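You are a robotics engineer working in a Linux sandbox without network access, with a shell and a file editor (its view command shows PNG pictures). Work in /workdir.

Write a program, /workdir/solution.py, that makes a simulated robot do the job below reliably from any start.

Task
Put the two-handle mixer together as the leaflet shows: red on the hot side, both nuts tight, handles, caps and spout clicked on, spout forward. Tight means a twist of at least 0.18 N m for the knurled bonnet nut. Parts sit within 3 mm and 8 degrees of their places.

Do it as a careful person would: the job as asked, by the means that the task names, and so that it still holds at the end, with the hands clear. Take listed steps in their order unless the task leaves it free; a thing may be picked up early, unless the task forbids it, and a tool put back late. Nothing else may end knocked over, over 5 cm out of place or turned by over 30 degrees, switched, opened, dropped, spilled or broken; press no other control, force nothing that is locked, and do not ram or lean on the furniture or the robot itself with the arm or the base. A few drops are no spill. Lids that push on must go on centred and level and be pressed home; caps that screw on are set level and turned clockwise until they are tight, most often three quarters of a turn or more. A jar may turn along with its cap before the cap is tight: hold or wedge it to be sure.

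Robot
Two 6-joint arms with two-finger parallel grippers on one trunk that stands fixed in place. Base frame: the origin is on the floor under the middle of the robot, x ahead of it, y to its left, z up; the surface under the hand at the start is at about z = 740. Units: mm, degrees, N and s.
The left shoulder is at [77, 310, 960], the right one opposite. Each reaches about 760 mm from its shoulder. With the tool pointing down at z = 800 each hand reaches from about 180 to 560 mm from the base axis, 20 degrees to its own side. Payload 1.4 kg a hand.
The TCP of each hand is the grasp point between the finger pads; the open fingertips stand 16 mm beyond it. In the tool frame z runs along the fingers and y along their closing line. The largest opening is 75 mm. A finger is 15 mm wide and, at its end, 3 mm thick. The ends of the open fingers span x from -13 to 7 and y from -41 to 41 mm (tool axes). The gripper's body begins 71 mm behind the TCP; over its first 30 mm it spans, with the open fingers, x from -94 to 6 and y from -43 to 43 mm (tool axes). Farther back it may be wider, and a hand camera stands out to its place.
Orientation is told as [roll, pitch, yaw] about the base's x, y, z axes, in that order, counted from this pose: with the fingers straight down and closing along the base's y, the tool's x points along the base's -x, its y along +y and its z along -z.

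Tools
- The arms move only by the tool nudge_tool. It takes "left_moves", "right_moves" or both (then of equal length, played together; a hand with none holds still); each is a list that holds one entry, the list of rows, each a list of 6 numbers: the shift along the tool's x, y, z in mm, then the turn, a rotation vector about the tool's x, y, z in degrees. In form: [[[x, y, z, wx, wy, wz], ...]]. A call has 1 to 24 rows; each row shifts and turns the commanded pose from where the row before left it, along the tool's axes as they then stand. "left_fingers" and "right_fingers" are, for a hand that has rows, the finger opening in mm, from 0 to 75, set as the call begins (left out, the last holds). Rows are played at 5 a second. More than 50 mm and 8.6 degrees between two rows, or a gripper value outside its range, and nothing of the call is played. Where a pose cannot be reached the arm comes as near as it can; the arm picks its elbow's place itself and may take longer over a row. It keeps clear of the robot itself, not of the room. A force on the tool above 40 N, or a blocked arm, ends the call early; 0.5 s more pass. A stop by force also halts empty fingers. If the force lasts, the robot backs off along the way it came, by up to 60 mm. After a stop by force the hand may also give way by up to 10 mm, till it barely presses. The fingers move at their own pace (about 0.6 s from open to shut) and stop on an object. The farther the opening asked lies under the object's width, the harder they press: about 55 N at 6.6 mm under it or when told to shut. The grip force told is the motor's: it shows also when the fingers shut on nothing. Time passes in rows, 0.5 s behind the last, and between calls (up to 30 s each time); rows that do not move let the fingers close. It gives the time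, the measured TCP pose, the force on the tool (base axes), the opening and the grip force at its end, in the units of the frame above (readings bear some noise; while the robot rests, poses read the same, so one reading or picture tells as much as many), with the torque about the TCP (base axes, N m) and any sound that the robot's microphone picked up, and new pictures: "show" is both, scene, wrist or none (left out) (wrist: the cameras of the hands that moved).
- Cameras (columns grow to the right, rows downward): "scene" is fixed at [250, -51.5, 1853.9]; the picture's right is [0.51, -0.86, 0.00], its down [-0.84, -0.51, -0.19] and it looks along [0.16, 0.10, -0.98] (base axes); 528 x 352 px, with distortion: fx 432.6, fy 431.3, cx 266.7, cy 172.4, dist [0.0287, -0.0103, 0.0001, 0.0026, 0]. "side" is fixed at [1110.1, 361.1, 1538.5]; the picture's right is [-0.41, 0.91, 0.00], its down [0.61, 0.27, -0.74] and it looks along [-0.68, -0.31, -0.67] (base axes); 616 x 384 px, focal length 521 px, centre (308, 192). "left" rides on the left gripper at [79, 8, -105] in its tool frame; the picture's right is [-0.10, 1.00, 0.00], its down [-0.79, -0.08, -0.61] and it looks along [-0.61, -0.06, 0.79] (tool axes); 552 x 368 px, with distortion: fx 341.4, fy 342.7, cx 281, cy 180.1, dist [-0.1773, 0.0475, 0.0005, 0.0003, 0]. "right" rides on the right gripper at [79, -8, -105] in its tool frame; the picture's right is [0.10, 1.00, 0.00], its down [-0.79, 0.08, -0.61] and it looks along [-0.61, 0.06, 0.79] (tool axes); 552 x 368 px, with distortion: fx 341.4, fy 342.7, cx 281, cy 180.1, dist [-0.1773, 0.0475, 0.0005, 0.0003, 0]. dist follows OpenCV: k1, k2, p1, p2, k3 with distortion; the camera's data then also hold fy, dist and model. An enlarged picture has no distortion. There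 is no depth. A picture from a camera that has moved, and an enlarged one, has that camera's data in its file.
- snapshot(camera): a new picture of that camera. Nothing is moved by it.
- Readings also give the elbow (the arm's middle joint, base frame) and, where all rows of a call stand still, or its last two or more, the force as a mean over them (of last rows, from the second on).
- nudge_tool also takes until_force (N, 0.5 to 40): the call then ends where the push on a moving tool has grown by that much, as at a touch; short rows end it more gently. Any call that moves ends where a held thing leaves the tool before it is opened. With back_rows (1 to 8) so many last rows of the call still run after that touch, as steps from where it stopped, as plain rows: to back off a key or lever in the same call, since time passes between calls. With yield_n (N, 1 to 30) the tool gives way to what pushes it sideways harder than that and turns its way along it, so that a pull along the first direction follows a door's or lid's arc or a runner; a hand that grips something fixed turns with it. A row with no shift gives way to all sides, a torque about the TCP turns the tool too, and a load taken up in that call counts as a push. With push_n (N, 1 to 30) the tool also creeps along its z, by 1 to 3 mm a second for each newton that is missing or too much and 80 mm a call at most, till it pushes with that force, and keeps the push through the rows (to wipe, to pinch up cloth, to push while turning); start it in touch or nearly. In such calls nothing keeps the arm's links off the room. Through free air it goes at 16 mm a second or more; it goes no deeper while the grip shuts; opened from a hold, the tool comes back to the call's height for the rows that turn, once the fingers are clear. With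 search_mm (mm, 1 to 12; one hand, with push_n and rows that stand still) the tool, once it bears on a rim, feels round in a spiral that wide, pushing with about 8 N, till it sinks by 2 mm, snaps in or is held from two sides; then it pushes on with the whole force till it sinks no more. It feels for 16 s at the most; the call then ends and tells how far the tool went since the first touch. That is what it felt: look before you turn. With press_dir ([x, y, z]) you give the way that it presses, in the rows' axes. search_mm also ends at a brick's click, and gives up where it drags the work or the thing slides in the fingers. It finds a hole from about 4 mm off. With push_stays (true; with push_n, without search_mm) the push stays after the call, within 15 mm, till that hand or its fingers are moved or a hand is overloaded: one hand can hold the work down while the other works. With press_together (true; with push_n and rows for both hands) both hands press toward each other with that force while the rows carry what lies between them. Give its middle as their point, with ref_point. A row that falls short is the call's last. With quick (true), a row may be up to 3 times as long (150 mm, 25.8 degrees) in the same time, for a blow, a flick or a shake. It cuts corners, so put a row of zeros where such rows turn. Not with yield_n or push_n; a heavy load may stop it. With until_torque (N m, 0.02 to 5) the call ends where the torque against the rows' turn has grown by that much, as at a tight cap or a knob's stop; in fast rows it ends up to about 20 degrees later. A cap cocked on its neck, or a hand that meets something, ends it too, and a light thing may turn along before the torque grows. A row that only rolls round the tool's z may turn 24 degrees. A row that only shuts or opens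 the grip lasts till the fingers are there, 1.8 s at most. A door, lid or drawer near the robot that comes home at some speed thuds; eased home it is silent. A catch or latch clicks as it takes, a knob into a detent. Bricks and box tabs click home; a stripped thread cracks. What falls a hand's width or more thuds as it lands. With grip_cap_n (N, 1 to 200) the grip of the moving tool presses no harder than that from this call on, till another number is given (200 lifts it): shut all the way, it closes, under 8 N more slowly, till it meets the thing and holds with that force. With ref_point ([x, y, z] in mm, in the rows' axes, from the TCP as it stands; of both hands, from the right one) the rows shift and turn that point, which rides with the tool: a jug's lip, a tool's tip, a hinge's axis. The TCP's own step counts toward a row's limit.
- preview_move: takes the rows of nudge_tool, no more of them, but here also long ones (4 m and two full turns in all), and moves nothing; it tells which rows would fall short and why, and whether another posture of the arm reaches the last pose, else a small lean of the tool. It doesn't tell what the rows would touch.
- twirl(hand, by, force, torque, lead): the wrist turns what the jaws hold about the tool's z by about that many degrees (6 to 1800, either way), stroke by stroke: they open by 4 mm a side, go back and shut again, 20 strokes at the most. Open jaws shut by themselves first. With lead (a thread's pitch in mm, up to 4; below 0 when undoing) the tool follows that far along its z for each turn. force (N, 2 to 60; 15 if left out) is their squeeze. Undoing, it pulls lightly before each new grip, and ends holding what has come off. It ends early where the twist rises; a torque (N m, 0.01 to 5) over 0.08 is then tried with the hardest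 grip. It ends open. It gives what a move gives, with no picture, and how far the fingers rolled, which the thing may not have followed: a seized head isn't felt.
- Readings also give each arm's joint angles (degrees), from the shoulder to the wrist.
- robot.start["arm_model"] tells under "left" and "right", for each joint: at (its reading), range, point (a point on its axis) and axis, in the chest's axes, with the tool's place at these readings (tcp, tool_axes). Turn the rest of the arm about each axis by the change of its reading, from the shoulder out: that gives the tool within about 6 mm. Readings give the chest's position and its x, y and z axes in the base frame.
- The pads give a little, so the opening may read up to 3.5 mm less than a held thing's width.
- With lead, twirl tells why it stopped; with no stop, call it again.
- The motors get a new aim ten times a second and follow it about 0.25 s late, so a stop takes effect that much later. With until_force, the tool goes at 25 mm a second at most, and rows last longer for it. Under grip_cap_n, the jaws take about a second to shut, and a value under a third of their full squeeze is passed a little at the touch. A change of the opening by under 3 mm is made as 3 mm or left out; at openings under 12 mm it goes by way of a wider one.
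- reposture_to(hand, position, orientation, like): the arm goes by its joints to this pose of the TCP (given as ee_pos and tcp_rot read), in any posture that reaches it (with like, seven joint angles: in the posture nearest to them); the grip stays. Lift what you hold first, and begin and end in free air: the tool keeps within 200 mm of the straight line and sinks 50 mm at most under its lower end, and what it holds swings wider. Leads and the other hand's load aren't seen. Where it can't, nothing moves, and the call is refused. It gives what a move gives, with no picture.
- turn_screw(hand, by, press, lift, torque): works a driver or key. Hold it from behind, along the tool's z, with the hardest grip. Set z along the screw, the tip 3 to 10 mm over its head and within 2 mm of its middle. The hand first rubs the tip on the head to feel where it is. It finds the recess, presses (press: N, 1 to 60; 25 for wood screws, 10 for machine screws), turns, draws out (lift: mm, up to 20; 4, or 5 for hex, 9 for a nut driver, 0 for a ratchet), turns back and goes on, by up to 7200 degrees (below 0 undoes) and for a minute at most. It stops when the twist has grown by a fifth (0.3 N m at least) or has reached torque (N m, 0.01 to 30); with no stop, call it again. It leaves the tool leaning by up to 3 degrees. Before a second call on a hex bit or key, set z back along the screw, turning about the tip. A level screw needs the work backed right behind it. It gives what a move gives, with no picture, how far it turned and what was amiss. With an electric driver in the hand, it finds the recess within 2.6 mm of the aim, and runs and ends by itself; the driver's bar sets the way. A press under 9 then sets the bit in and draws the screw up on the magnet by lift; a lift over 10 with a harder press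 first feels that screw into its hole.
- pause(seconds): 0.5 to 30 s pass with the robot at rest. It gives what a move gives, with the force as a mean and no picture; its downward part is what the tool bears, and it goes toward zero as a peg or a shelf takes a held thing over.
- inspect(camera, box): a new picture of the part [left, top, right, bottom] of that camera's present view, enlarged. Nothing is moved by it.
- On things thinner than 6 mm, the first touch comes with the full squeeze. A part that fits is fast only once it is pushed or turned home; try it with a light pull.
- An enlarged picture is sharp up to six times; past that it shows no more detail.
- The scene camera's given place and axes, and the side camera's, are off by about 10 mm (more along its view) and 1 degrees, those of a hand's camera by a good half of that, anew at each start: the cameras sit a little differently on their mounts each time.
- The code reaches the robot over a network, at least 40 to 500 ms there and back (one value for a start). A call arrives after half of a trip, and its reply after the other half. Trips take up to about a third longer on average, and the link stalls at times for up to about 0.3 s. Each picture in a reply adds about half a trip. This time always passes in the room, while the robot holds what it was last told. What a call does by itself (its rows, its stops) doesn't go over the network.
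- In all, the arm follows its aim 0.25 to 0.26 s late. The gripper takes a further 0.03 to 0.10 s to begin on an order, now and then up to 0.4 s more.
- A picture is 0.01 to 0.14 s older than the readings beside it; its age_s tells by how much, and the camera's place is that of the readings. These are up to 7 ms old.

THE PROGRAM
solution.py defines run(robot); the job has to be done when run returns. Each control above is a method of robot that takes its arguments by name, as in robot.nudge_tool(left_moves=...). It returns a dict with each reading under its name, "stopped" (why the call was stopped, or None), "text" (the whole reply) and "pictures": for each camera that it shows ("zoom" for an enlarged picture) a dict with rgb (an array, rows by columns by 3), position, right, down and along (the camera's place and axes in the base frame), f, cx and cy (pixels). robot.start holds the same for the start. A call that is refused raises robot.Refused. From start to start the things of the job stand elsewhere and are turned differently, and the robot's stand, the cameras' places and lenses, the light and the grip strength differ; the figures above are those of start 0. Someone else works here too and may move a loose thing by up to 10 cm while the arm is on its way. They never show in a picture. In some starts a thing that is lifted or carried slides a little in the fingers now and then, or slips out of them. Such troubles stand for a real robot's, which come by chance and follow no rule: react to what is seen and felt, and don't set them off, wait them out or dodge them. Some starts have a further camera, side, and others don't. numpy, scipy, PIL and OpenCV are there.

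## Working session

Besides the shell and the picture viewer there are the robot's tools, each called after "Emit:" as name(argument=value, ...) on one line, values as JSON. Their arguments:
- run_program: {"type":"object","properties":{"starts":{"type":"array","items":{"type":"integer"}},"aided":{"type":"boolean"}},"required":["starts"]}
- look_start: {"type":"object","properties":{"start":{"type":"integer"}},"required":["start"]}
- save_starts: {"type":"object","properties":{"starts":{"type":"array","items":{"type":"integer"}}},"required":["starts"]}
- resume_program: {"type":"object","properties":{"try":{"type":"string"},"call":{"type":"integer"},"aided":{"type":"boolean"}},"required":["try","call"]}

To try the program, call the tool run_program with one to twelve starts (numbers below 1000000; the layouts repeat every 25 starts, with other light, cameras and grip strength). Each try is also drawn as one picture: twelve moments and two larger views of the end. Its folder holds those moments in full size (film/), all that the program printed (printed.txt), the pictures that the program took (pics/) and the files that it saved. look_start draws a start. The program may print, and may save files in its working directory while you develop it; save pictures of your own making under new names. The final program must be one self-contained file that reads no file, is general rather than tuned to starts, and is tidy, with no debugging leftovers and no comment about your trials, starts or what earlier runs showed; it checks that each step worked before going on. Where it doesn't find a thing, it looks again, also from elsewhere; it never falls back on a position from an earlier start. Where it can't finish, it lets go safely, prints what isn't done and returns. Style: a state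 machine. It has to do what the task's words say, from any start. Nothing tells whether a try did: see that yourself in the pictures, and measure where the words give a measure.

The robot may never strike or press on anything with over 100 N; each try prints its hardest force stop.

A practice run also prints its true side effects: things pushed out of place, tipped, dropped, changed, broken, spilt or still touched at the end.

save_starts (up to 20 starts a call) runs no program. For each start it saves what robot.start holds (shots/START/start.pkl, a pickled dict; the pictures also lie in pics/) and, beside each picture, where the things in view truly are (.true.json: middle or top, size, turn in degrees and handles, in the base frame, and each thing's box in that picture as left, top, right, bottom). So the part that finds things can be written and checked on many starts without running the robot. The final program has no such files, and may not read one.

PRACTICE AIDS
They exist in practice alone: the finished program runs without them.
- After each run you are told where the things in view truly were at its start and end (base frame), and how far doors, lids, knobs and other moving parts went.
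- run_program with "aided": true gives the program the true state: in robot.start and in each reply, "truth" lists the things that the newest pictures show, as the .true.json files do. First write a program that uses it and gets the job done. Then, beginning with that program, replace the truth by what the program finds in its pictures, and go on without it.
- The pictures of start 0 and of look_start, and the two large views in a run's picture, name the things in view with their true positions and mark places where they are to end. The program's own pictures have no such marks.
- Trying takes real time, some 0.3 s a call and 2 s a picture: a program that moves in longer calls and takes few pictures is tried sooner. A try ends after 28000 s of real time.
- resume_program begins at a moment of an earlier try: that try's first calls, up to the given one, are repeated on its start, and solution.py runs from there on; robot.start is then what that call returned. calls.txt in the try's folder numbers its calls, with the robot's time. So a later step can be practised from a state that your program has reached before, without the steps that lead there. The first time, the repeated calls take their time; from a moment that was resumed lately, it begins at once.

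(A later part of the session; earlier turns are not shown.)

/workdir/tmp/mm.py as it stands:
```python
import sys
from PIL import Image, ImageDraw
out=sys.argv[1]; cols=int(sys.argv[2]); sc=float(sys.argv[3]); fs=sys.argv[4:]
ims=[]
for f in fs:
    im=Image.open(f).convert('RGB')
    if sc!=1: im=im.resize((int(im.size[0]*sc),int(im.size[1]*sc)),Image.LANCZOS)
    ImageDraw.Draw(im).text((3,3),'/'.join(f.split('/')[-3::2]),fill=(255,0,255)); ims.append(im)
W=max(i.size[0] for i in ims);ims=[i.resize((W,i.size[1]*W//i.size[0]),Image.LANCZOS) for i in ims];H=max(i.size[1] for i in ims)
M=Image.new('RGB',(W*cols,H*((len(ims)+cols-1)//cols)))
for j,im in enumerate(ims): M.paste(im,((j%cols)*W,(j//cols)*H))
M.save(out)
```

Emit:
run_program(starts=[0,6,16,20])

```text
start 0: the program ran to its end; ended at 393 s after 324 calls; force stops 0; side effects: none; picture: runs/033_start0/film.png
truly, at the start (base frame, mm): faucet body middle [537.0, -52.0, 783.0], turned -128.0 degrees; rubber seat middle [442.0, 146.0, 749.0], turned -10.0 degrees; hot cartridge middle [600.0, 230.0, 775.0], turned -90.0 degrees; cover bell middle [525.0, 290.0, 768.0], turned -90.0 degrees; rubber seat middle [445.0, -380.0, 749.0], turned -90.0 degrees; cold cartridge middle [600.0, -315.0, 775.0], turned -90.0 degrees; cover bell middle [525.0, -260.0, 768.0], turned -90.0 degrees; drain lift rod middle [600.0, 160.0, 794.0], turned -90.0 degrees; knurled bonnet nut middle [441.0, 205.0, 752.0], turned 18.0 degrees; red banded handle middle [529.0, 220.0, 759.0], turned 28.0 degrees; hot index cap middle [459.0, 366.0, 748.0], turned 37.0 degrees; knurled bonnet nut middle [383.0, -313.0, 748.0], turned 151.0 degrees; blue banded handle middle [525.0, -340.0, 759.0],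 turned -90.0 degrees; cold index cap middle [465.0, -280.0, 752.0], turned 140.0 degrees; faucet spout middle [564.0, -385.0, 801.0], turned -90.0 degrees; faucet fittings tray middle [525.0, -320.0, 754.0], turned -90.0 degrees
truly, at the end (base frame, mm): faucet body middle [296.0, -4.0, 783.0], turned -91.0 degrees; rubber seat middle [442.0, 146.0, 749.0], turned -10.0 degrees; hot cartridge middle [600.0, 230.0, 775.0], turned -90.0 degrees; cover bell middle [525.0, 290.0, 768.0], turned -90.0 degrees; rubber seat middle [443.0, -379.0, 749.0], turned -90.0 degrees; cold cartridge middle [598.0, -315.0, 775.0], turned -90.0 degrees; cover bell middle [524.0, -260.0, 768.0], turned -90.0 degrees; drain lift rod middle [320.0, -6.0, 842.0], turned -118.0 degrees; knurled bonnet nut middle [441.0, 205.0, 752.0], turned 18.0 degrees; red banded handle middle [529.0, 220.0, 759.0], turned 28.0 degrees; hot index cap middle [459.0, 366.0, 748.0], turned 37.0 degrees; knurled bonnet nut middle [383.0, -313.0, 748.0], turned 151.0 degrees; blue banded handle middle [523.0, -340.0, 759.0], turned -90.0 degrees; cold index cap middle [464.0, -279.0, 752.0], turned 140.0 degrees; faucet spout middle [261.0, -3.0, 850.0], turned -92.0 degrees; faucet fittings tray middle [523.0, -320.0, 754.0], turned -90.0 degrees
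The mixer is put together.
calls 324 real 605 s cpu 53

start 6: the program ran to its end; ended at 460 s after 332 calls; force stops 0; side effects: none; picture: runs/033_start6/film.png
truly, at the start (base frame, mm): faucet body middle [553.0, 19.0, 783.0], turned 78.0 degrees; rubber seat middle [377.0, 142.0, 745.0], turned -177.0 degrees; hot cartridge middle [600.0, 280.0, 775.0], turned -90.0 degrees; cover bell middle [525.0, 340.0, 768.0], turned -90.0 degrees; rubber seat middle [445.0, -330.0, 749.0], turned -90.0 degrees; cold cartridge middle [600.0, -265.0, 775.0], turned -90.0 degrees; cover bell middle [525.0, -210.0, 768.0], turned -90.0 degrees; drain lift rod middle [600.0, 210.0, 794.0], turned -90.0 degrees; knurled bonnet nut middle [381.0, 236.0, 748.0], turned 20.0 degrees; red banded handle middle [495.0, 233.0, 759.0], turned -60.0 degrees; hot index cap middle [344.0, 414.0, 748.0], turned 106.0 degrees; knurled bonnet nut middle [448.0, -281.0, 752.0], turned 8.0 degrees; blue banded handle middle [525.0, -290.0, 759.0], turned -90.0 degrees; cold index cap middle [395.0, -226.0, 750.0], turned 98.0 degrees; faucet spout middle [564.0, -335.0, 801.0], turned -90.0 degrees; faucet tray middle [525.0, 280.0, 754.0], turned -90.0 degrees
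truly, at the end (base frame, mm): faucet body middle [297.0, 9.0, 783.0], turned -86.0 degrees; rubber seat middle [360.0, 149.0, 745.0], turned -179.0 degrees; hot cartridge middle [600.0, 280.0, 775.0], turned -90.0 degrees; cover bell middle [525.0, 340.0, 768.0], turned -90.0 degrees; rubber seat middle [444.0, -330.0, 749.0], turned -90.0 degrees; cold cartridge middle [599.0, -265.0, 775.0], turned -90.0 degrees; cover bell middle [524.0, -210.0, 768.0], turned -90.0 degrees; drain lift rod middle [322.0, 10.0, 842.0], turned -106.0 degrees; knurled bonnet nut middle [381.0, 236.0, 748.0], turned 20.0 degrees; red banded handle middle [495.0, 233.0, 759.0], turned -60.0 degrees; hot index cap middle [344.0, 414.0, 748.0], turned 106.0 degrees; knurled bonnet nut middle [447.0, -281.0, 752.0], turned 8.0 degrees; blue banded handle middle [524.0, -290.0, 759.0], turned -90.0 degrees; cold index cap middle [395.0, -226.0, 750.0], turned 99.0 degrees; faucet spout middle [262.0, 6.0, 850.0], turned -86.0 degrees; faucet tray middle [525.0, 280.0, 754.0], turned -90.0 degrees
The mixer is put together.
calls 332 real 673 s cpu 52

start 16: the program ran to its end; ended at 424 s after 264 calls; force stops 0; side effects: none; picture: runs/033_start16/film.png
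truly, at the start (base frame, mm): faucet body middle [553.0, -110.0, 783.0], turned -147.0 degrees; rubber seat middle [474.0, 152.0, 749.0], turned -43.0 degrees; hot cartridge middle [650.0, 180.0, 775.0], turned -90.0 degrees; cover bell middle [575.0, 240.0, 768.0], turned -90.0 degrees; rubber seat middle [478.0, -419.0, 749.0], turned -94.0 degrees; cold cartridge middle [637.0, -365.0, 775.0], turned -94.0 degrees; cover bell middle [566.0, -305.0, 768.0], turned -94.0 degrees; drain lift rod middle [650.0, 110.0, 794.0], turned -90.0 degrees; knurled bonnet nut middle [427.0, 76.0, 748.0], turned 133.0 degrees; red banded handle middle [510.0, 48.0, 755.0], turned -7.0 degrees; hot index cap middle [417.0, 304.0, 748.0], turned 18.0 degrees; knurled bonnet nut middle [487.0, -359.0, 752.0], turned -94.0 degrees; blue banded handle middle [561.0, -384.0, 759.0], turned -94.0 degrees; cold index cap middle [499.0, -267.0, 752.0], turned 49.0 degrees; faucet spout middle [596.0, -432.0, 801.0], turned -94.0 degrees; faucet fittings tray middle [562.0, -365.0, 754.0], turned -94.0 degrees
truly, at the end (base frame, mm): faucet body middle [316.0, -15.0, 783.0], turned -92.0 degrees; rubber seat middle [473.0, 152.0, 749.0], turned -44.0 degrees; hot cartridge middle [649.0, 179.0, 775.0], turned -90.0 degrees; cover bell middle [574.0, 239.0, 768.0], turned -90.0 degrees; rubber seat middle [475.0, -417.0, 749.0], turned -94.0 degrees; cold cartridge middle [635.0, -364.0, 775.0], turned -94.0 degrees; cover bell middle [564.0, -304.0, 768.0], turned -94.0 degrees; drain lift rod middle [340.0, -17.0, 842.0], turned -97.0 degrees; knurled bonnet nut middle [431.0, 85.0, 748.0], turned 125.0 degrees; red banded handle middle [510.0, 48.0, 755.0], turned -7.0 degrees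; hot index cap middle [417.0, 304.0, 748.0], turned 18.0 degrees; knurled bonnet nut middle [485.0, -358.0, 752.0], turned -94.0 degrees; blue banded handle middle [558.0, -383.0, 759.0], turned -94.0 degrees; cold index cap middle [497.0, -265.0, 752.0], turned 48.0 degrees; faucet spout middle [282.0, -12.0, 850.0], turned -94.0 degrees; faucet fittings tray middle [560.0, -363.0, 754.0], turned -94.0 degrees
The mixer is put together.
calls 264 real 613 s cpu 47

start 20: the program ran to its end; ended at 363 s after 318 calls; force stops 0; side effects: none; picture: runs/033_start20/film.png
truly, at the start (base frame, mm): faucet body middle [521.0, -73.0, 783.0], turned 47.0 degrees; rubber seat middle [376.0, 102.0, 745.0], turned -23.0 degrees; hot cartridge middle [600.0, 180.0, 775.0], turned -90.0 degrees; cover bell middle [525.0, 240.0, 768.0], turned -90.0 degrees; rubber seat middle [445.0, -430.0, 749.0], turned -90.0 degrees; cold cartridge middle [600.0, -365.0, 775.0], turned -90.0 degrees; cover bell middle [525.0, -310.0, 768.0], turned -90.0 degrees; drain lift rod middle [600.0, 110.0, 794.0], turned -90.0 degrees; knurled bonnet nut middle [293.0, 200.0, 748.0], turned 154.0 degrees; red banded handle middle [512.0, 154.0, 759.0], turned 81.0 degrees; hot index cap middle [370.0, 236.0, 748.0], turned -109.0 degrees; knurled bonnet nut middle [383.0, -335.0, 748.0], turned 7.0 degrees; blue banded handle middle [525.0, -390.0, 759.0], turned -90.0 degrees; cold index cap middle [466.0, -240.0, 748.0], turned 147.0 degrees; faucet spout middle [564.0, -435.0, 801.0], turned -90.0 degrees; faucet fittings tray middle [525.0, -370.0, 754.0], turned -90.0 degrees
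truly, at the end (base frame, mm): faucet body middle [287.0, -25.0, 783.0], turned -87.0 degrees; rubber seat middle [376.0, 102.0, 745.0], turned -23.0 degrees; hot cartridge middle [600.0, 180.0, 775.0], turned -90.0 degrees; cover bell middle [525.0, 240.0, 768.0], turned -90.0 degrees; rubber seat middle [444.0, -429.0, 749.0], turned -90.0 degrees; cold cartridge middle [599.0, -364.0, 775.0], turned -90.0 degrees; cover bell middle [524.0, -309.0, 768.0], turned -90.0 degrees; drain lift rod middle [312.0, -24.0, 842.0], turned -110.0 degrees; knurled bonnet nut middle [293.0, 200.0, 748.0], turned 154.0 degrees; red banded handle middle [512.0, 154.0, 759.0], turned 81.0 degrees; hot index cap middle [370.0, 236.0, 748.0], turned -109.0 degrees; knurled bonnet nut middle [383.0, -335.0, 748.0], turned 7.0 degrees; blue banded handle middle [524.0, -389.0, 759.0], turned -90.0 degrees; cold index cap middle [466.0, -240.0, 748.0], turned 147.0 degrees; faucet spout middle [252.0, -26.0, 850.0], turned -88.0 degrees; faucet fittings tray middle [524.0, -369.0, 754.0], turned -90.0 degrees
Trouble: the body is not where it was.
The mixer is put together.
calls 318 real 560 s cpu 49
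```

```bash
cd /workdir; grep -v "slide\|settle\|lower\|lift" runs/033_start20/log.txt | cut -c1-170 | head -130
```

```text
0 == BEGIN ['spout'] t=0 real=0 cpu=0
0 == SURVEY ['spout'] t=0 real=0 cpu=1
17   see sz body ok 0.48 off [-1.2  0.1 -2.3  0.2  0.  -0.2] moved [-1.4 -2.5  0.   0.   0.  -0.2] sur 0
17   body [522.1 -65.2  47. ] {'hot handle': [[515, 163]], 'cold handle': [[523, -382]], 'bell': [[529, 249], [524, -303]], 'nut': [[381, -326], [296, 208]], 'hot cartrid
17 == STUDY ['spout'] t=4 real=15 cpu=5
18   see l body ok 0.52/0.52 off [-16.8  -1.8  -7.3   0.2   2.2   0.3] moved [-1.8 -1.3  0.   0.   0.  -0.1] sur 2
19   see l body ok 0.53/0.53 off [ 2.  -0.2 -0.5 -0.3 -0.5  0.2] moved [-1.   1.6  0.   0.   0.   0.3] sur 1
20   see l body ok 0.50/0.50 off [-1.2 -0.1  1.3  0.1  0.3  0.6] moved [-0.5  0.7  0.   0.   0.   0. ] sur 4
21   see l body ok 0.56 off [ 0.5  0.6 -0.5 -0.1 -0.1 -0.1] moved [-0.1  0.3  0.   0.   0.   0. ] sur 1
22   see l body ok 0.48/0.48 off [-0.7 -0.6  1.  -0.  -0.1  0.1] moved [-0.1 -0.4  0.   0.   0.  -0.1] sur 2
23   see l body ok 0.55/0.55 off [ 1.3 -0.5  0.3  0.1 -0.   0.2] moved [-0.1 -0.2  0.   0.   0.   0. ] sur 2
25   see r body ok 0.49/0.50 off [ 3.8  1.9 -0.6 -1.5 -1.2  3.6] moved [-3.1  1.7  0.   0.   0.   0. ] sur 3
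26   see r body ok 0.53/0.53 off [-0.3 -2.3 -1.5 -0.1 -0.2 -0.1] moved [-1.4  0.2  0.   0.   0.  -0.2] sur 3
27   see r body ok 0.49/0.50 off [ 1.7  2.3  2.   0.1 -0.6  0.2] moved [-1.2  0.1  0.   0.   0.   0.2] sur 3
28   see r body ok 0.52/0.53 off [-0.  -0.9 -0.3 -0.3 -0.1 -0.2] moved [-0.2  0.1  0.   0.   0.  -0. ] sur 1
29   see r body ok 0.52/0.52 off [-0.5  0.2  0.8 -0.1  0.3 -0.1] moved [ 0.5 -0.1  0.   0.   0.   0.1] sur 2
29 == SURVEY ['spout'] t=51 real=65 cpu=12
45   see sz body ok 0.49/0.49 off [-0.3  0.1  0.7  0.2 -0.   0. ] moved [-0.1 -0.4  0.   0.   0.   0. ] sur 0
45   body [514.2 -70.3  47.3] {'hot handle': [[506, 157]], 'cold handle': [[517, -387]], 'bell': [[520, 244], [517, -308]], 'nut': [[287, 202], [375, -332]], 'hot cartrid
45 == HAUL ['spout'] t=55 real=80 cpu=15
47   see r body ok 0.52/0.52 off [ 1.5  1.6 -0.6 -0.  -0.2  0. ] moved [ 0.3 -0.5  0.   0.   0.   0.2] sur 4
49   see r body ok 0.50/0.51 off [ 0.  -0.4 -0.2 -0.3 -0.1 -0. ] moved [-0.2  0.1  0.   0.   0.  -0. ] sur 1
   [89] nudge_tool: stopped in row 2 (right hand): the arm was blocked; the commanded pose is now the measured one
107 == SURVEY ['spout'] t=132 real=208 cpu=18
123   see sz body ok 0.46/0.46 off [ -7.   -2.9  -0.1   0.1  -0.2 -12.3] moved [ -2.6  -1.    0.    0.    0.  -12.2] sur 4
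123   body [278.  -20.4  37.1] {'hot handle': [[507, 162]], 'cold handle': [[521, -383]], 'bell': [[520, 248], [521, -303]], 'nut': [[287, 206], [378, -328]], 'hot cartri
123 == HAUL ['spout'] t=136 real=220 cpu=21
125   see l body ok 0.54/0.54 off [-3.4 -1.3  1.  -0.4  0.5 -0.4] moved [-0.6  0.1  0.   0.   0.   0.2] sur 5
127   see l body ok 0.55/0.55 off [-0.6 -0.3  0.7 -0.3  0.2 -0. ] moved [0. 0. 0. 0. 0. 0.] sur 2
157 == SURVEY ['spout'] t=178 real=278 cpu=23
173   see sz body ok 0.48/0.48 off [-2.2  0.5  1.2  0.1  0.   3. ] moved [-1.5  0.4  0.   0.   0.   2.9] sur 1
173   body [281.2 -18.9 -86.8] {'hot handle': [[506, 162]], 'cold handle': [[522, -383]], 'bell': [[518, 248], [521, -303]], 'nut': [[286, 204], [379, -328]], 'hot cartri
173 == STUDY ['spout'] t=182 real=296 cpu=26
174   see l body ok 0.50/0.49 off [-0.6 -0.3  0.7  0.1 -0.1 -0.1] moved [-0.1  0.   0.   0.   0.  -0. ] sur 2
176   see r body ok 0.51/0.51 off [-3.2  0.4  1.6  0.2  0.4  0. ] moved [-0.1 -0.2  0.   0.   0.  -0.1] sur 2
176 == SURVEY ['spout'] t=200 real=312 cpu=28
192   see sz body ok 0.47/0.47 off [ 0.1 -0.1  0.6  0.1  0.   0. ] moved [ 0. -0.  0.  0.  0.  0.] sur 0
192   body [281.  -18.7 -86.9] {'hot handle': [[506, 161]], 'cold handle': [[521, -383]], 'bell': [[519, 248], [520, -303]], 'nut': [[286, 204], [378, -328]], 'hot cartri
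192 == FETCH ['spout'] t=204 real=326 cpu=30
193   see sz spout ok 0.64 off [ 0.5  1.5 -0.2  2.3  0.7 -0.3] moved [ 0.5  1.2 -0.   2.1  0.7 -0.3] sur 2
193    grasp spout right 0 (25, 38.4, np.float64(21.984818040903917))
194   see r spout ok 0.55 off [ 0.9 -3.7 -0.6 -0.9 -1.1  0.1] moved [ 0.8 -0.9  0.1 -0.2 -0.6 -0.2] sur 6
198   see r spout ok 0.57 off [ 0.4 -0.5  0.  -0.4 -0.4  0.1] moved [ 0.1 -0.1  0.1 -0.1 -0.2 -0. ] sur 1
203    shut 16.2 58.0
206 == OFFER ['spout'] t=231 real=356 cpu=31
210   see r body ok 0.57 off [-0.5  1.6  0.9  0.2  0.4 -0.4] moved [ 0.  0.  0.  0.  0. -0.] sur 4
210   see l body ok 0.46 off [-2.4 -0.7 -7.6 -0.3  0.6  0.3] moved [ 0.2  0.1  0.   0.   0.  -0. ] sur 10
211   see r body ok 0.57 off [-0.1  0.   0.1 -0.   0.2 -0. ] moved [ 0.  0.  0.  0.  0. -0.] sur 0
211   see r spout ok 0.49/0.38 off [-0.1  0.7 -1.4 -0.4  0.  -0.8] moved [-0.   0.6 -1.2 -0.4 -0.  -0.9] sur 2
212   see lz body ok 0.48 off [ 0.1  0.1 -0.2 -0.3  0.1  0.1] moved [ 0.  0.  0.  0.  0. -0.] sur 1
212   see lz spout ok 0.51/0.53 off [-1.3  0.  -0.2  0.5 -0.3  0.2] moved [-0.   0.2 -0.2  0.1 -0.   0. ] sur 6
212 == INSERT ['spout'] t=242 real=381 cpu=34
215   see r body ok 0.56 off [-0.6 -0.1  0.3  0.   0.1  0. ] moved [ 0. -0.  0.  0.  0.  0.] sur 1
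215   see r spout ok 0.50/0.50 off [-0.1  0.   0.  -0.1  0.1 -0. ] moved [-0.  0.  0. -0.  0. -0.] sur 0
216   see lz body ok 0.48 off [-0.   0.1 -0.1 -0.2  0.2 -0. ] moved [ 0. -0.  0.  0.  0.  0.] sur 1
216   see lz spout ok 0.55/0.55 off [-1.   0.2  0.   0.2 -0.2  0.2] moved [-0.   0.1 -0.   0.  -0.   0. ] sur 5
231 == FASTEN ['spout'] t=265 real=412 cpu=36
232    press 8 [-3.11 -0.62 -0.84] [-0.7  0.1  5.5]
233    press 11 [-3.53 -1.12 -1.28] [-0.2  1.7 10.2]
234    press 14 [-4.64 -1.56 -2.08] [ 0.3 -0.1 13.6]
   [235] nudge_tool: heard: snap
235    press 17 [-5.7  -0.97 -3.52] [ 0.2  1.3 14.8]
236 == CHECK ['spout'] t=275 real=429 cpu=36
239   see r body ok 0.59 off [-1.5 -0.3  0.4  0.   0.3  0.1] moved [ 0. -0.  0.  0.  0.  0.] sur 1
240   see r body ok 0.60 off [-0.1 -0.   0.1  0.1  0.1  0.1] moved [0. 0. 0. 0. 0. 0.] sur 0
240   see r spout ok 0.50/0.49 off [-0.1 -0.1  0.1 -1.5  0.3 -0.7] moved [-0.   0.   0.4 -1.3  0.3 -0.8] sur 2
241   see lz body ok 0.49 off [ 0.2 -0.  -0.1 -0.1  0.   0. ] moved [ 0.  0.  0.  0.  0. -0.] sur 0
241   see lz spout ok 0.50/0.51 off [-0.3 -0.4  0.1  0.8 -0.2 -0.1] moved [ 0.  -0.1  0.2  0.6 -0.  -0.1] sur 8
241    INSPECT spout [-0.01 -0.04  0.52 -0.71  0.24 -0.87]
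241 == SURVEY ['rod'] t=281 real=438 cpu=37
258   see sz body ok 0.48/0.48 off [-0.  -0.  -0.1  0.  -0.3 -0. ] moved [-0.1 -0.   0.   0.   0.   0. ] sur 1
258   body [281.2 -18.7 -87. ] {'hot handle': [[506, 161]], 'cold handle': [[519, -383]], 'bell': [[519, 247], [519, -303]], 'nut': [[287, 204], [377, -328]], 'hot cartri
258 == FETCH ['rod'] t=290 real=455 cpu=41
259   see sz rod ok 0.46/0.46 off [-0.2 -0.1  0.1  0.1 -0.2  0. ] moved [-0.2 -0.1  0.   0.1 -0.2  0. ] sur 0
259    grasp rod left -19 (30, 35, np.float64(30.0))
260   see l rod ok 0.42/0.42 off [-2.1 -0.5 -0.8  0.3  0.2 -0. ] moved [-0.6  0.5 -0.3  0.4  0.1 -0. ] sur 2
262   see l rod ok 0.35/0.35 off [-0.4  0.1 -0.1  0.2  0.1  0. ] moved [-0.1  0.2 -0.   0.1  0.  -0. ] sur 1
267    shut 12.8 26.2
270 == OFFER ['rod'] t=316 real=482 cpu=42
273   see l body NO 0.00/0.00 off [0. 0. 0. 0. 0. 0.] moved [0. 0. 0. 0. 0. 0.] sur 1
Trouble: the body is not where it was.
273 == RECOVER ['rod'] t=323 real=494 cpu=42
274 == OFFER ['rod'] t=325 real=497 cpu=42
277   see l body ok 0.47/0.42 off [ 1.5  1.2  0.7  0.1 -0.2  0.1] moved [ 0. -0.  0.  0.  0. -0.] sur 1
277   see r body ok 0.42 off [ 3.5 -4.5 -5.5 -0.7 -0.6  0. ] moved [-0.  0.  0.  0.  0.  0.] sur 10
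278   see l body ok 0.42 off [-0.   0.1 -0.   0.   0.   0. ] moved [ 0.  0.  0.  0.  0. -0.] sur 0
278   see l rod ok 0.65 off [-0.2  0.   0.6  0.7 -0.1 -0. ] moved [-0.   0.   0.5  0.6 -0.1 -0. ] sur 0
279   see rz body ok 0.40 off [-0.4 -0.3 -0.2 -0.1  0.1  0.1] moved [-0.  0.  0.  0.  0.  0.] sur 1
279   see rz rod ok 0.45/0.45 off [ 0.2  1.3 -3.3 -1.3  0.2  0. ] moved [ 0.   0.8 -1.7 -1.3  0.1 -0. ] sur 16
279 == INSERT ['rod'] t=328 real=505 cpu=44
282   see l body ok 0.59 off [ 0.2 -0.8 -0.2 -0.1  0.   0. ] moved [-0. -0.  0.  0.  0.  0.] sur 1
282   see l rod ok 0.56 off [-0.1 -0.1  0.2  0.   0.  -0. ] moved [-0.  -0.   0.1  0.  -0.   0. ] sur 0
283   see rz body ok 0.42 off [-0.3 -0.4 -0.1 -0.   0.   0.3] moved [-0.  0.  0.  0.  0.  0.] sur 3
283   see rz rod ok 0.53/0.53 off [ 0.1 -0.1 -0.7 -0.4  0.1 -0. ] moved [-0.  -0.1 -0.2 -0.2  0.  -0. ] sur 3
296 == FASTEN ['rod'] t=347 real=536 cpu=45
296 == CHECK ['rod'] t=347 real=536 cpu=45
299   see l body NO 0.00/0.00 off [0. 0. 0. 0. 0. 0.] moved [0. 0. 0. 0. 0. 0.] sur 3
300   see l body NO 0.00 off [0. 0. 0. 0. 0. 0.] moved [0. 0. 0. 0. 0. 0.] sur 3
300   see l rod ok 0.63 off [ 0.4 -0.5  2.9 -0.1 -0.8  0. ] moved [ 0.  -0.   2.6  0.  -0.5 -0. ] sur 1
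301   see rz body ok 0.44 off [-0.   0.2 -0.2 -0.2 -0.   0.1] moved [-0.  0.  0.  0.  0.  0.] sur 1
301   see rz rod ok 0.27/0.46 off [-0.8 -2.2 -1.8 -1.3  6.2 -0. ] moved [-0.6 -2.1 -1.8 -1.3  6.1 -0. ] sur 38
301    INSPECT rod [-0.61 -2.19  0.77 -1.22  5.62 -0.03]
301 == SURVEY [] t=353 real=544 cpu=45
318   see sz body ok 0.48/0.49 off [ 0.1 -0.   0.  -0.  -0.3 -0. ] moved [-0.1  0.   0.   0.   0.  -0. ] sur 1
318   body [281.2 -18.6 -86.9] {'hot handle': [[506, 161]], 'cold handle': [[520, -383]], 'bell': [[519, 248], [520, -303]], 'nut': [[378, -328], [287, 205]], 'hot cartri
The mixer is put together.
```

```bash
cd /workdir && grep -h "==\|stopped\|INSPECT\|grasp\|heard\|NO" runs/033_start{0,6,16}/log.txt | cut -c1-150
```

```text
0 == BEGIN ['spout'] t=0 real=0 cpu=0
0 == SURVEY ['spout'] t=0 real=0 cpu=1
16 == STUDY ['spout'] t=2 real=13 cpu=4
28 == SURVEY ['spout'] t=51 real=64 cpu=11
44 == HAUL ['spout'] t=54 real=81 cpu=14
90 == SURVEY ['spout'] t=118 real=183 cpu=17
106 == HAUL ['spout'] t=122 real=197 cpu=20
125 == SURVEY ['spout'] t=154 real=233 cpu=21
141 == STUDY ['spout'] t=158 real=250 cpu=25
144 == SURVEY ['spout'] t=178 real=267 cpu=26
160 == FETCH ['spout'] t=182 real=286 cpu=30
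161    grasp spout right -1 (25, 38.4, np.float64(22.175861975159876))
172 == OFFER ['spout'] t=208 real=320 cpu=31
178 == INSERT ['spout'] t=219 real=344 cpu=33
198 == FASTEN ['spout'] t=244 real=382 cpu=35
   [205] nudge_tool: heard: snap
206 == CHECK ['spout'] t=260 real=411 cpu=35
211    INSPECT spout [-0.03 -0.03  0.6  -0.34  0.21 -0.67]
211 == SURVEY ['rod'] t=266 real=420 cpu=37
228 == FETCH ['rod'] t=276 real=436 cpu=40
229    grasp rod left -15 (25, 35, np.float64(30.0))
239 == OFFER ['rod'] t=302 real=462 cpu=41
244 == INSERT ['rod'] t=310 real=478 cpu=43
302 == FASTEN ['rod'] t=375 real=579 cpu=48
302 == CHECK ['rod'] t=375 real=579 cpu=48
307    INSPECT rod [ 0.38 -0.79  0.81 -0.19  5.73  0.15]
307 == SURVEY [] t=381 real=587 cpu=49
0 == BEGIN ['spout'] t=0 real=0 cpu=0
0 == SURVEY ['spout'] t=0 real=0 cpu=1
16 == STUDY ['spout'] t=3 real=16 cpu=4
28 == SURVEY ['spout'] t=57 real=66 cpu=11
44 == HAUL ['spout'] t=61 real=85 cpu=14
102 == SURVEY ['spout'] t=150 real=223 cpu=17
118 == HAUL ['spout'] t=154 real=243 cpu=21
157 == SURVEY ['spout'] t=215 real=323 cpu=23
173 == STUDY ['spout'] t=218 real=341 cpu=27
176 == SURVEY ['spout'] t=242 real=357 cpu=28
192 == FETCH ['spout'] t=247 real=374 cpu=32
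193    grasp spout right 0 (25, 38.4, np.float64(22.459327236036415))
203 == OFFER ['spout'] t=279 real=407 cpu=34
209 == INSERT ['spout'] t=290 real=433 cpu=36
233 == FASTEN ['spout'] t=324 real=479 cpu=37
   [238] nudge_tool: heard: snap
239 == CHECK ['spout'] t=337 real=504 cpu=38
244    INSPECT spout [ 0.01  0.06  0.46 -0.19 -0.43  1.18]
244 == SURVEY ['rod'] t=344 real=514 cpu=39
261 == FETCH ['rod'] t=354 real=536 cpu=43
262    grasp rod left -9 (30, 35, np.float64(30.0))
272 == OFFER ['rod'] t=386 real=566 cpu=44
276   see l body NO 0.27 off [-0.1 -0.  -0.1 -0.1 -0.1  0.1] moved [0. 0. 0. 0. 0. 0.] sur 2
277 == INSERT ['rod'] t=395 real=585 cpu=46
310 == FASTEN ['rod'] t=438 real=645 cpu=48
310 == CHECK ['rod'] t=438 real=645 cpu=48
315    INSPECT rod [ 0.19 -2.22  0.52 -0.89  4.72  0.11]
315 == SURVEY [] t=444 real=656 cpu=49
0 == BEGIN ['spout'] t=0 real=0 cpu=1
0 == SURVEY ['spout'] t=0 real=0 cpu=1
11 == STUDY ['spout'] t=3 real=13 cpu=4
22 == SURVEY ['spout'] t=53 real=62 cpu=10
32 == HAUL ['spout'] t=56 real=77 cpu=13
84 == SURVEY ['spout'] t=138 real=202 cpu=15
94 == HAUL ['spout'] t=141 real=215 cpu=18
112 == SURVEY ['spout'] t=177 real=254 cpu=20
122 == STUDY ['spout'] t=181 real=270 cpu=23
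126 == SURVEY ['spout'] t=205 real=294 cpu=25
136 == FETCH ['spout'] t=210 real=309 cpu=28
137    grasp spout right -4 (30, 38.4, np.float64(20.215272918242988))
148 == OFFER ['spout'] t=239 real=345 cpu=29
154 == INSERT ['spout'] t=251 real=371 cpu=31
172 == FASTEN ['spout'] t=279 real=406 cpu=32
   [178] nudge_tool: heard: snap
179 == CHECK ['spout'] t=296 real=432 cpu=32
184    INSPECT spout [-0.4  -0.03  0.77 -0.23  0.62 -1.45]
184 == SURVEY ['rod'] t=302 real=442 cpu=34
195 == FETCH ['rod'] t=314 real=459 cpu=38
196    grasp rod left -18 (40, 35, np.float64(30.0))
208 == OFFER ['rod'] t=347 real=495 cpu=39
213 == INSERT ['rod'] t=355 real=517 cpu=40
248 == FASTEN ['rod'] t=403 real=588 cpu=42
248 == CHECK ['rod'] t=403 real=588 cpu=42
253    INSPECT rod [-0.22 -2.35 -0.01 -1.14  4.27  0.1 ]
253 == SURVEY [] t=410 real=599 cpu=43
```

```bash
cd /workdir && awk '$1>=239 && $1<=302' runs/033_start0/log.txt | grep -v "body ok" | cut -c1-150 | head -90; python3 tmp/mm.py tmp/a.png 4 0.58 runs/033_start0/v024[78]*rod.jpg runs/033_start6/v028[01]*rod.jpg runs/033_start16/v021[67]*rod.jpg runs/033_start20/v028[23]*rod.jpg
```

```text
239    lift 50.0 [-0.74  0.62 -6.81] [ 6.1 -1.   0.3]
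239 == OFFER ['rod'] t=302 real=462 cpu=41
243   see l rod ok 0.53/0.53 off [ 0.1  0.2  0.   0.6 -0.1  0. ] moved [-0.   0.1  0.   0.5 -0.1 -0. ] sur 0
244   see rz rod ok 0.36/0.38 off [-0.   0.8 -0.6 -0.3 -0.  -0. ] moved [ 0.   0.5 -0.5 -0.3  0.   0. ] sur 1
244 == INSERT ['rod'] t=310 real=478 cpu=43
247   see l rod ok 0.52/0.52 off [ 0.1 -0.1  0.1  0.2 -0.1  0. ] moved [ 0.  -0.   0.1  0.1 -0.   0. ] sur 0
248   see rz rod ok 0.32/0.40 off [-0.  -0.5 -4.4 -2.   0.2 -0. ] moved [-0.  -0.5 -4.3 -2.   0.2 -0. ] sur 112
253    settle 4 [-0.2  0.4  0.6] [-0.2 -0.5  0.1 -0.2 -0.1 -0.3]
254    lower 75.6 [-0.1 -0.1 77.5] [ 0.2 -1.7  2.8]
255    lower 72.6 [-0.6  1.4 77. ] [ 0.5 -2.  -0.1]
256    lower 69.6 [-0.5  1.4 74.1] [-0.2  0.   0.8]
257    lower 66.6 [ 0.2  1.2 71.6] [-0.8  0.  -0.1]
258    lower 63.6 [ 0.3  2.4 71.5] [0.2 0.2 1.4]
259    lower 60.6 [ 1.1  4.9 71.2] [ 0.4 -0.7  3.1]
262   see l rod ok 0.48/0.35 off [-0.4 -0.   2.2 -1.1  0.1 -0.1] moved [-0.2 -0.1  0.3  0.  -0.1  0. ] sur 2
263   see rz rod ok 0.34/0.46 off [-0.  -3.3 -0.1 -1.8  0.1  0. ] moved [-0.  -3.3 -0.1 -1.8  0.1 -0. ] sur 30
265    settle 1 [-0.4  0.1  0.4] [-0.2 -0.5  0.1 -0.1  0.  -0.3]
266    lower 74.6 [ 0.1  0.2 76.2] [ 0.9 -1.1  0.2]
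267    lower 71.6 [-0.4  0.6 74.7] [ 0.1 -1.3  0.2]
268    lower 68.6 [ 0.1  2.3 73.6] [-0.5  1.1  0.5]
269    lower 65.6 [-0.1  3.  71.4] [-5.6  4.9 -1.8]
270    lower 62.6 [ 1.5  4.1 71.7] [ 2.  -3.2  4.8]
273   see l rod ok 0.51/0.47 off [-0.5 -0.1  2.4 -1.1  0.3 -0.3] moved [-0.1  1.4 14.6 -4.7  0.1  0.1] sur 835
274   see rz rod ok 0.31/0.45 off [ -0.1  -2.9 -14.4   3.    0.4  -0.1] moved [  0.   -2.8 -14.2   3.    0.4   0.1] sur 699
279    settle 4 [-0.   0.4 -0.7] [-0.3 -0.3  0.1 -0.1 -0.2 -0.3]
280    lower 74.0 [ 0.3  1.1 75.2] [-0.3 -1.1  1.2]
281    lower 71.0 [ 0.2  2.1 73.8] [ 0.  -0.6  1.4]
282    lower 68.0 [ 0.6  3.1 72.4] [-0.3  1.2  0.8]
283    lower 65.0 [ 1.   6.  72.3] [ 1.  -1.3  2.4]
284    lower 62.0 [ 0.9  8.3 72. ] [-3.8  3.1  2.1]
287   see l rod ok 0.48/0.42 off [-0.5 -0.2  1.9 -0.7 -0.1 -0.1] moved [-0.5 -0.3  1.5 -0.4 -0.   0.3] sur 18
288   see rz rod ok 0.20/0.47 off [ 0.  -4.6 -1.5 -2.5  0.1  0. ] moved [-0.  -4.6 -1.5 -2.5  0.1 -0.1] sur 64
291    settle 2 [0.4 0.1 0.2] [-0.3 -0.3  0.1 -0.6 -0.3 -0.3]
292    lower 75.2 [ 0.2  0.5 78.1] [-0.8  1.4  0.3]
293    lower 72.2 [ 0.   0.7 76.3] [-0.1 -0.3  1. ]
294    lower 69.2 [-0.1 -0.1 73.3] [-0.3 -0.4  0.4]
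295    lower 66.2 [ 1.2 -0.2 70.4] [ 0.3 -0.8  1.1]
296    lower 63.2 [ 1.  -1.2 67. ] [0.3 0.4 1.3]
297    lower 57.2 [ 0.4 -0.4 60.9] [-0.3 -0.3  1.1]
298    lower 51.2 [ 0.6 -1.3 53.8] [-2.2  2.1 -1.5]
299    lower 48.2 [ 0.2 -1.  51.8] [-1.1 -0.2  0.2]
300    lower 45.2 [ 0.1 -0.6 49.9] [-0.2 -0.3  1.7]
301    lower 42.2 [ 0.4  0.5 49.8] [-0.3 -1.4  2.5]
302    lower 39.2 [ 1.4  4.8 49.6] [ 1.5 -1.   3.4]
302 == FASTEN ['rod'] t=375 real=579 cpu=48
302 == CHECK ['rod'] t=375 real=579 cpu=48
```

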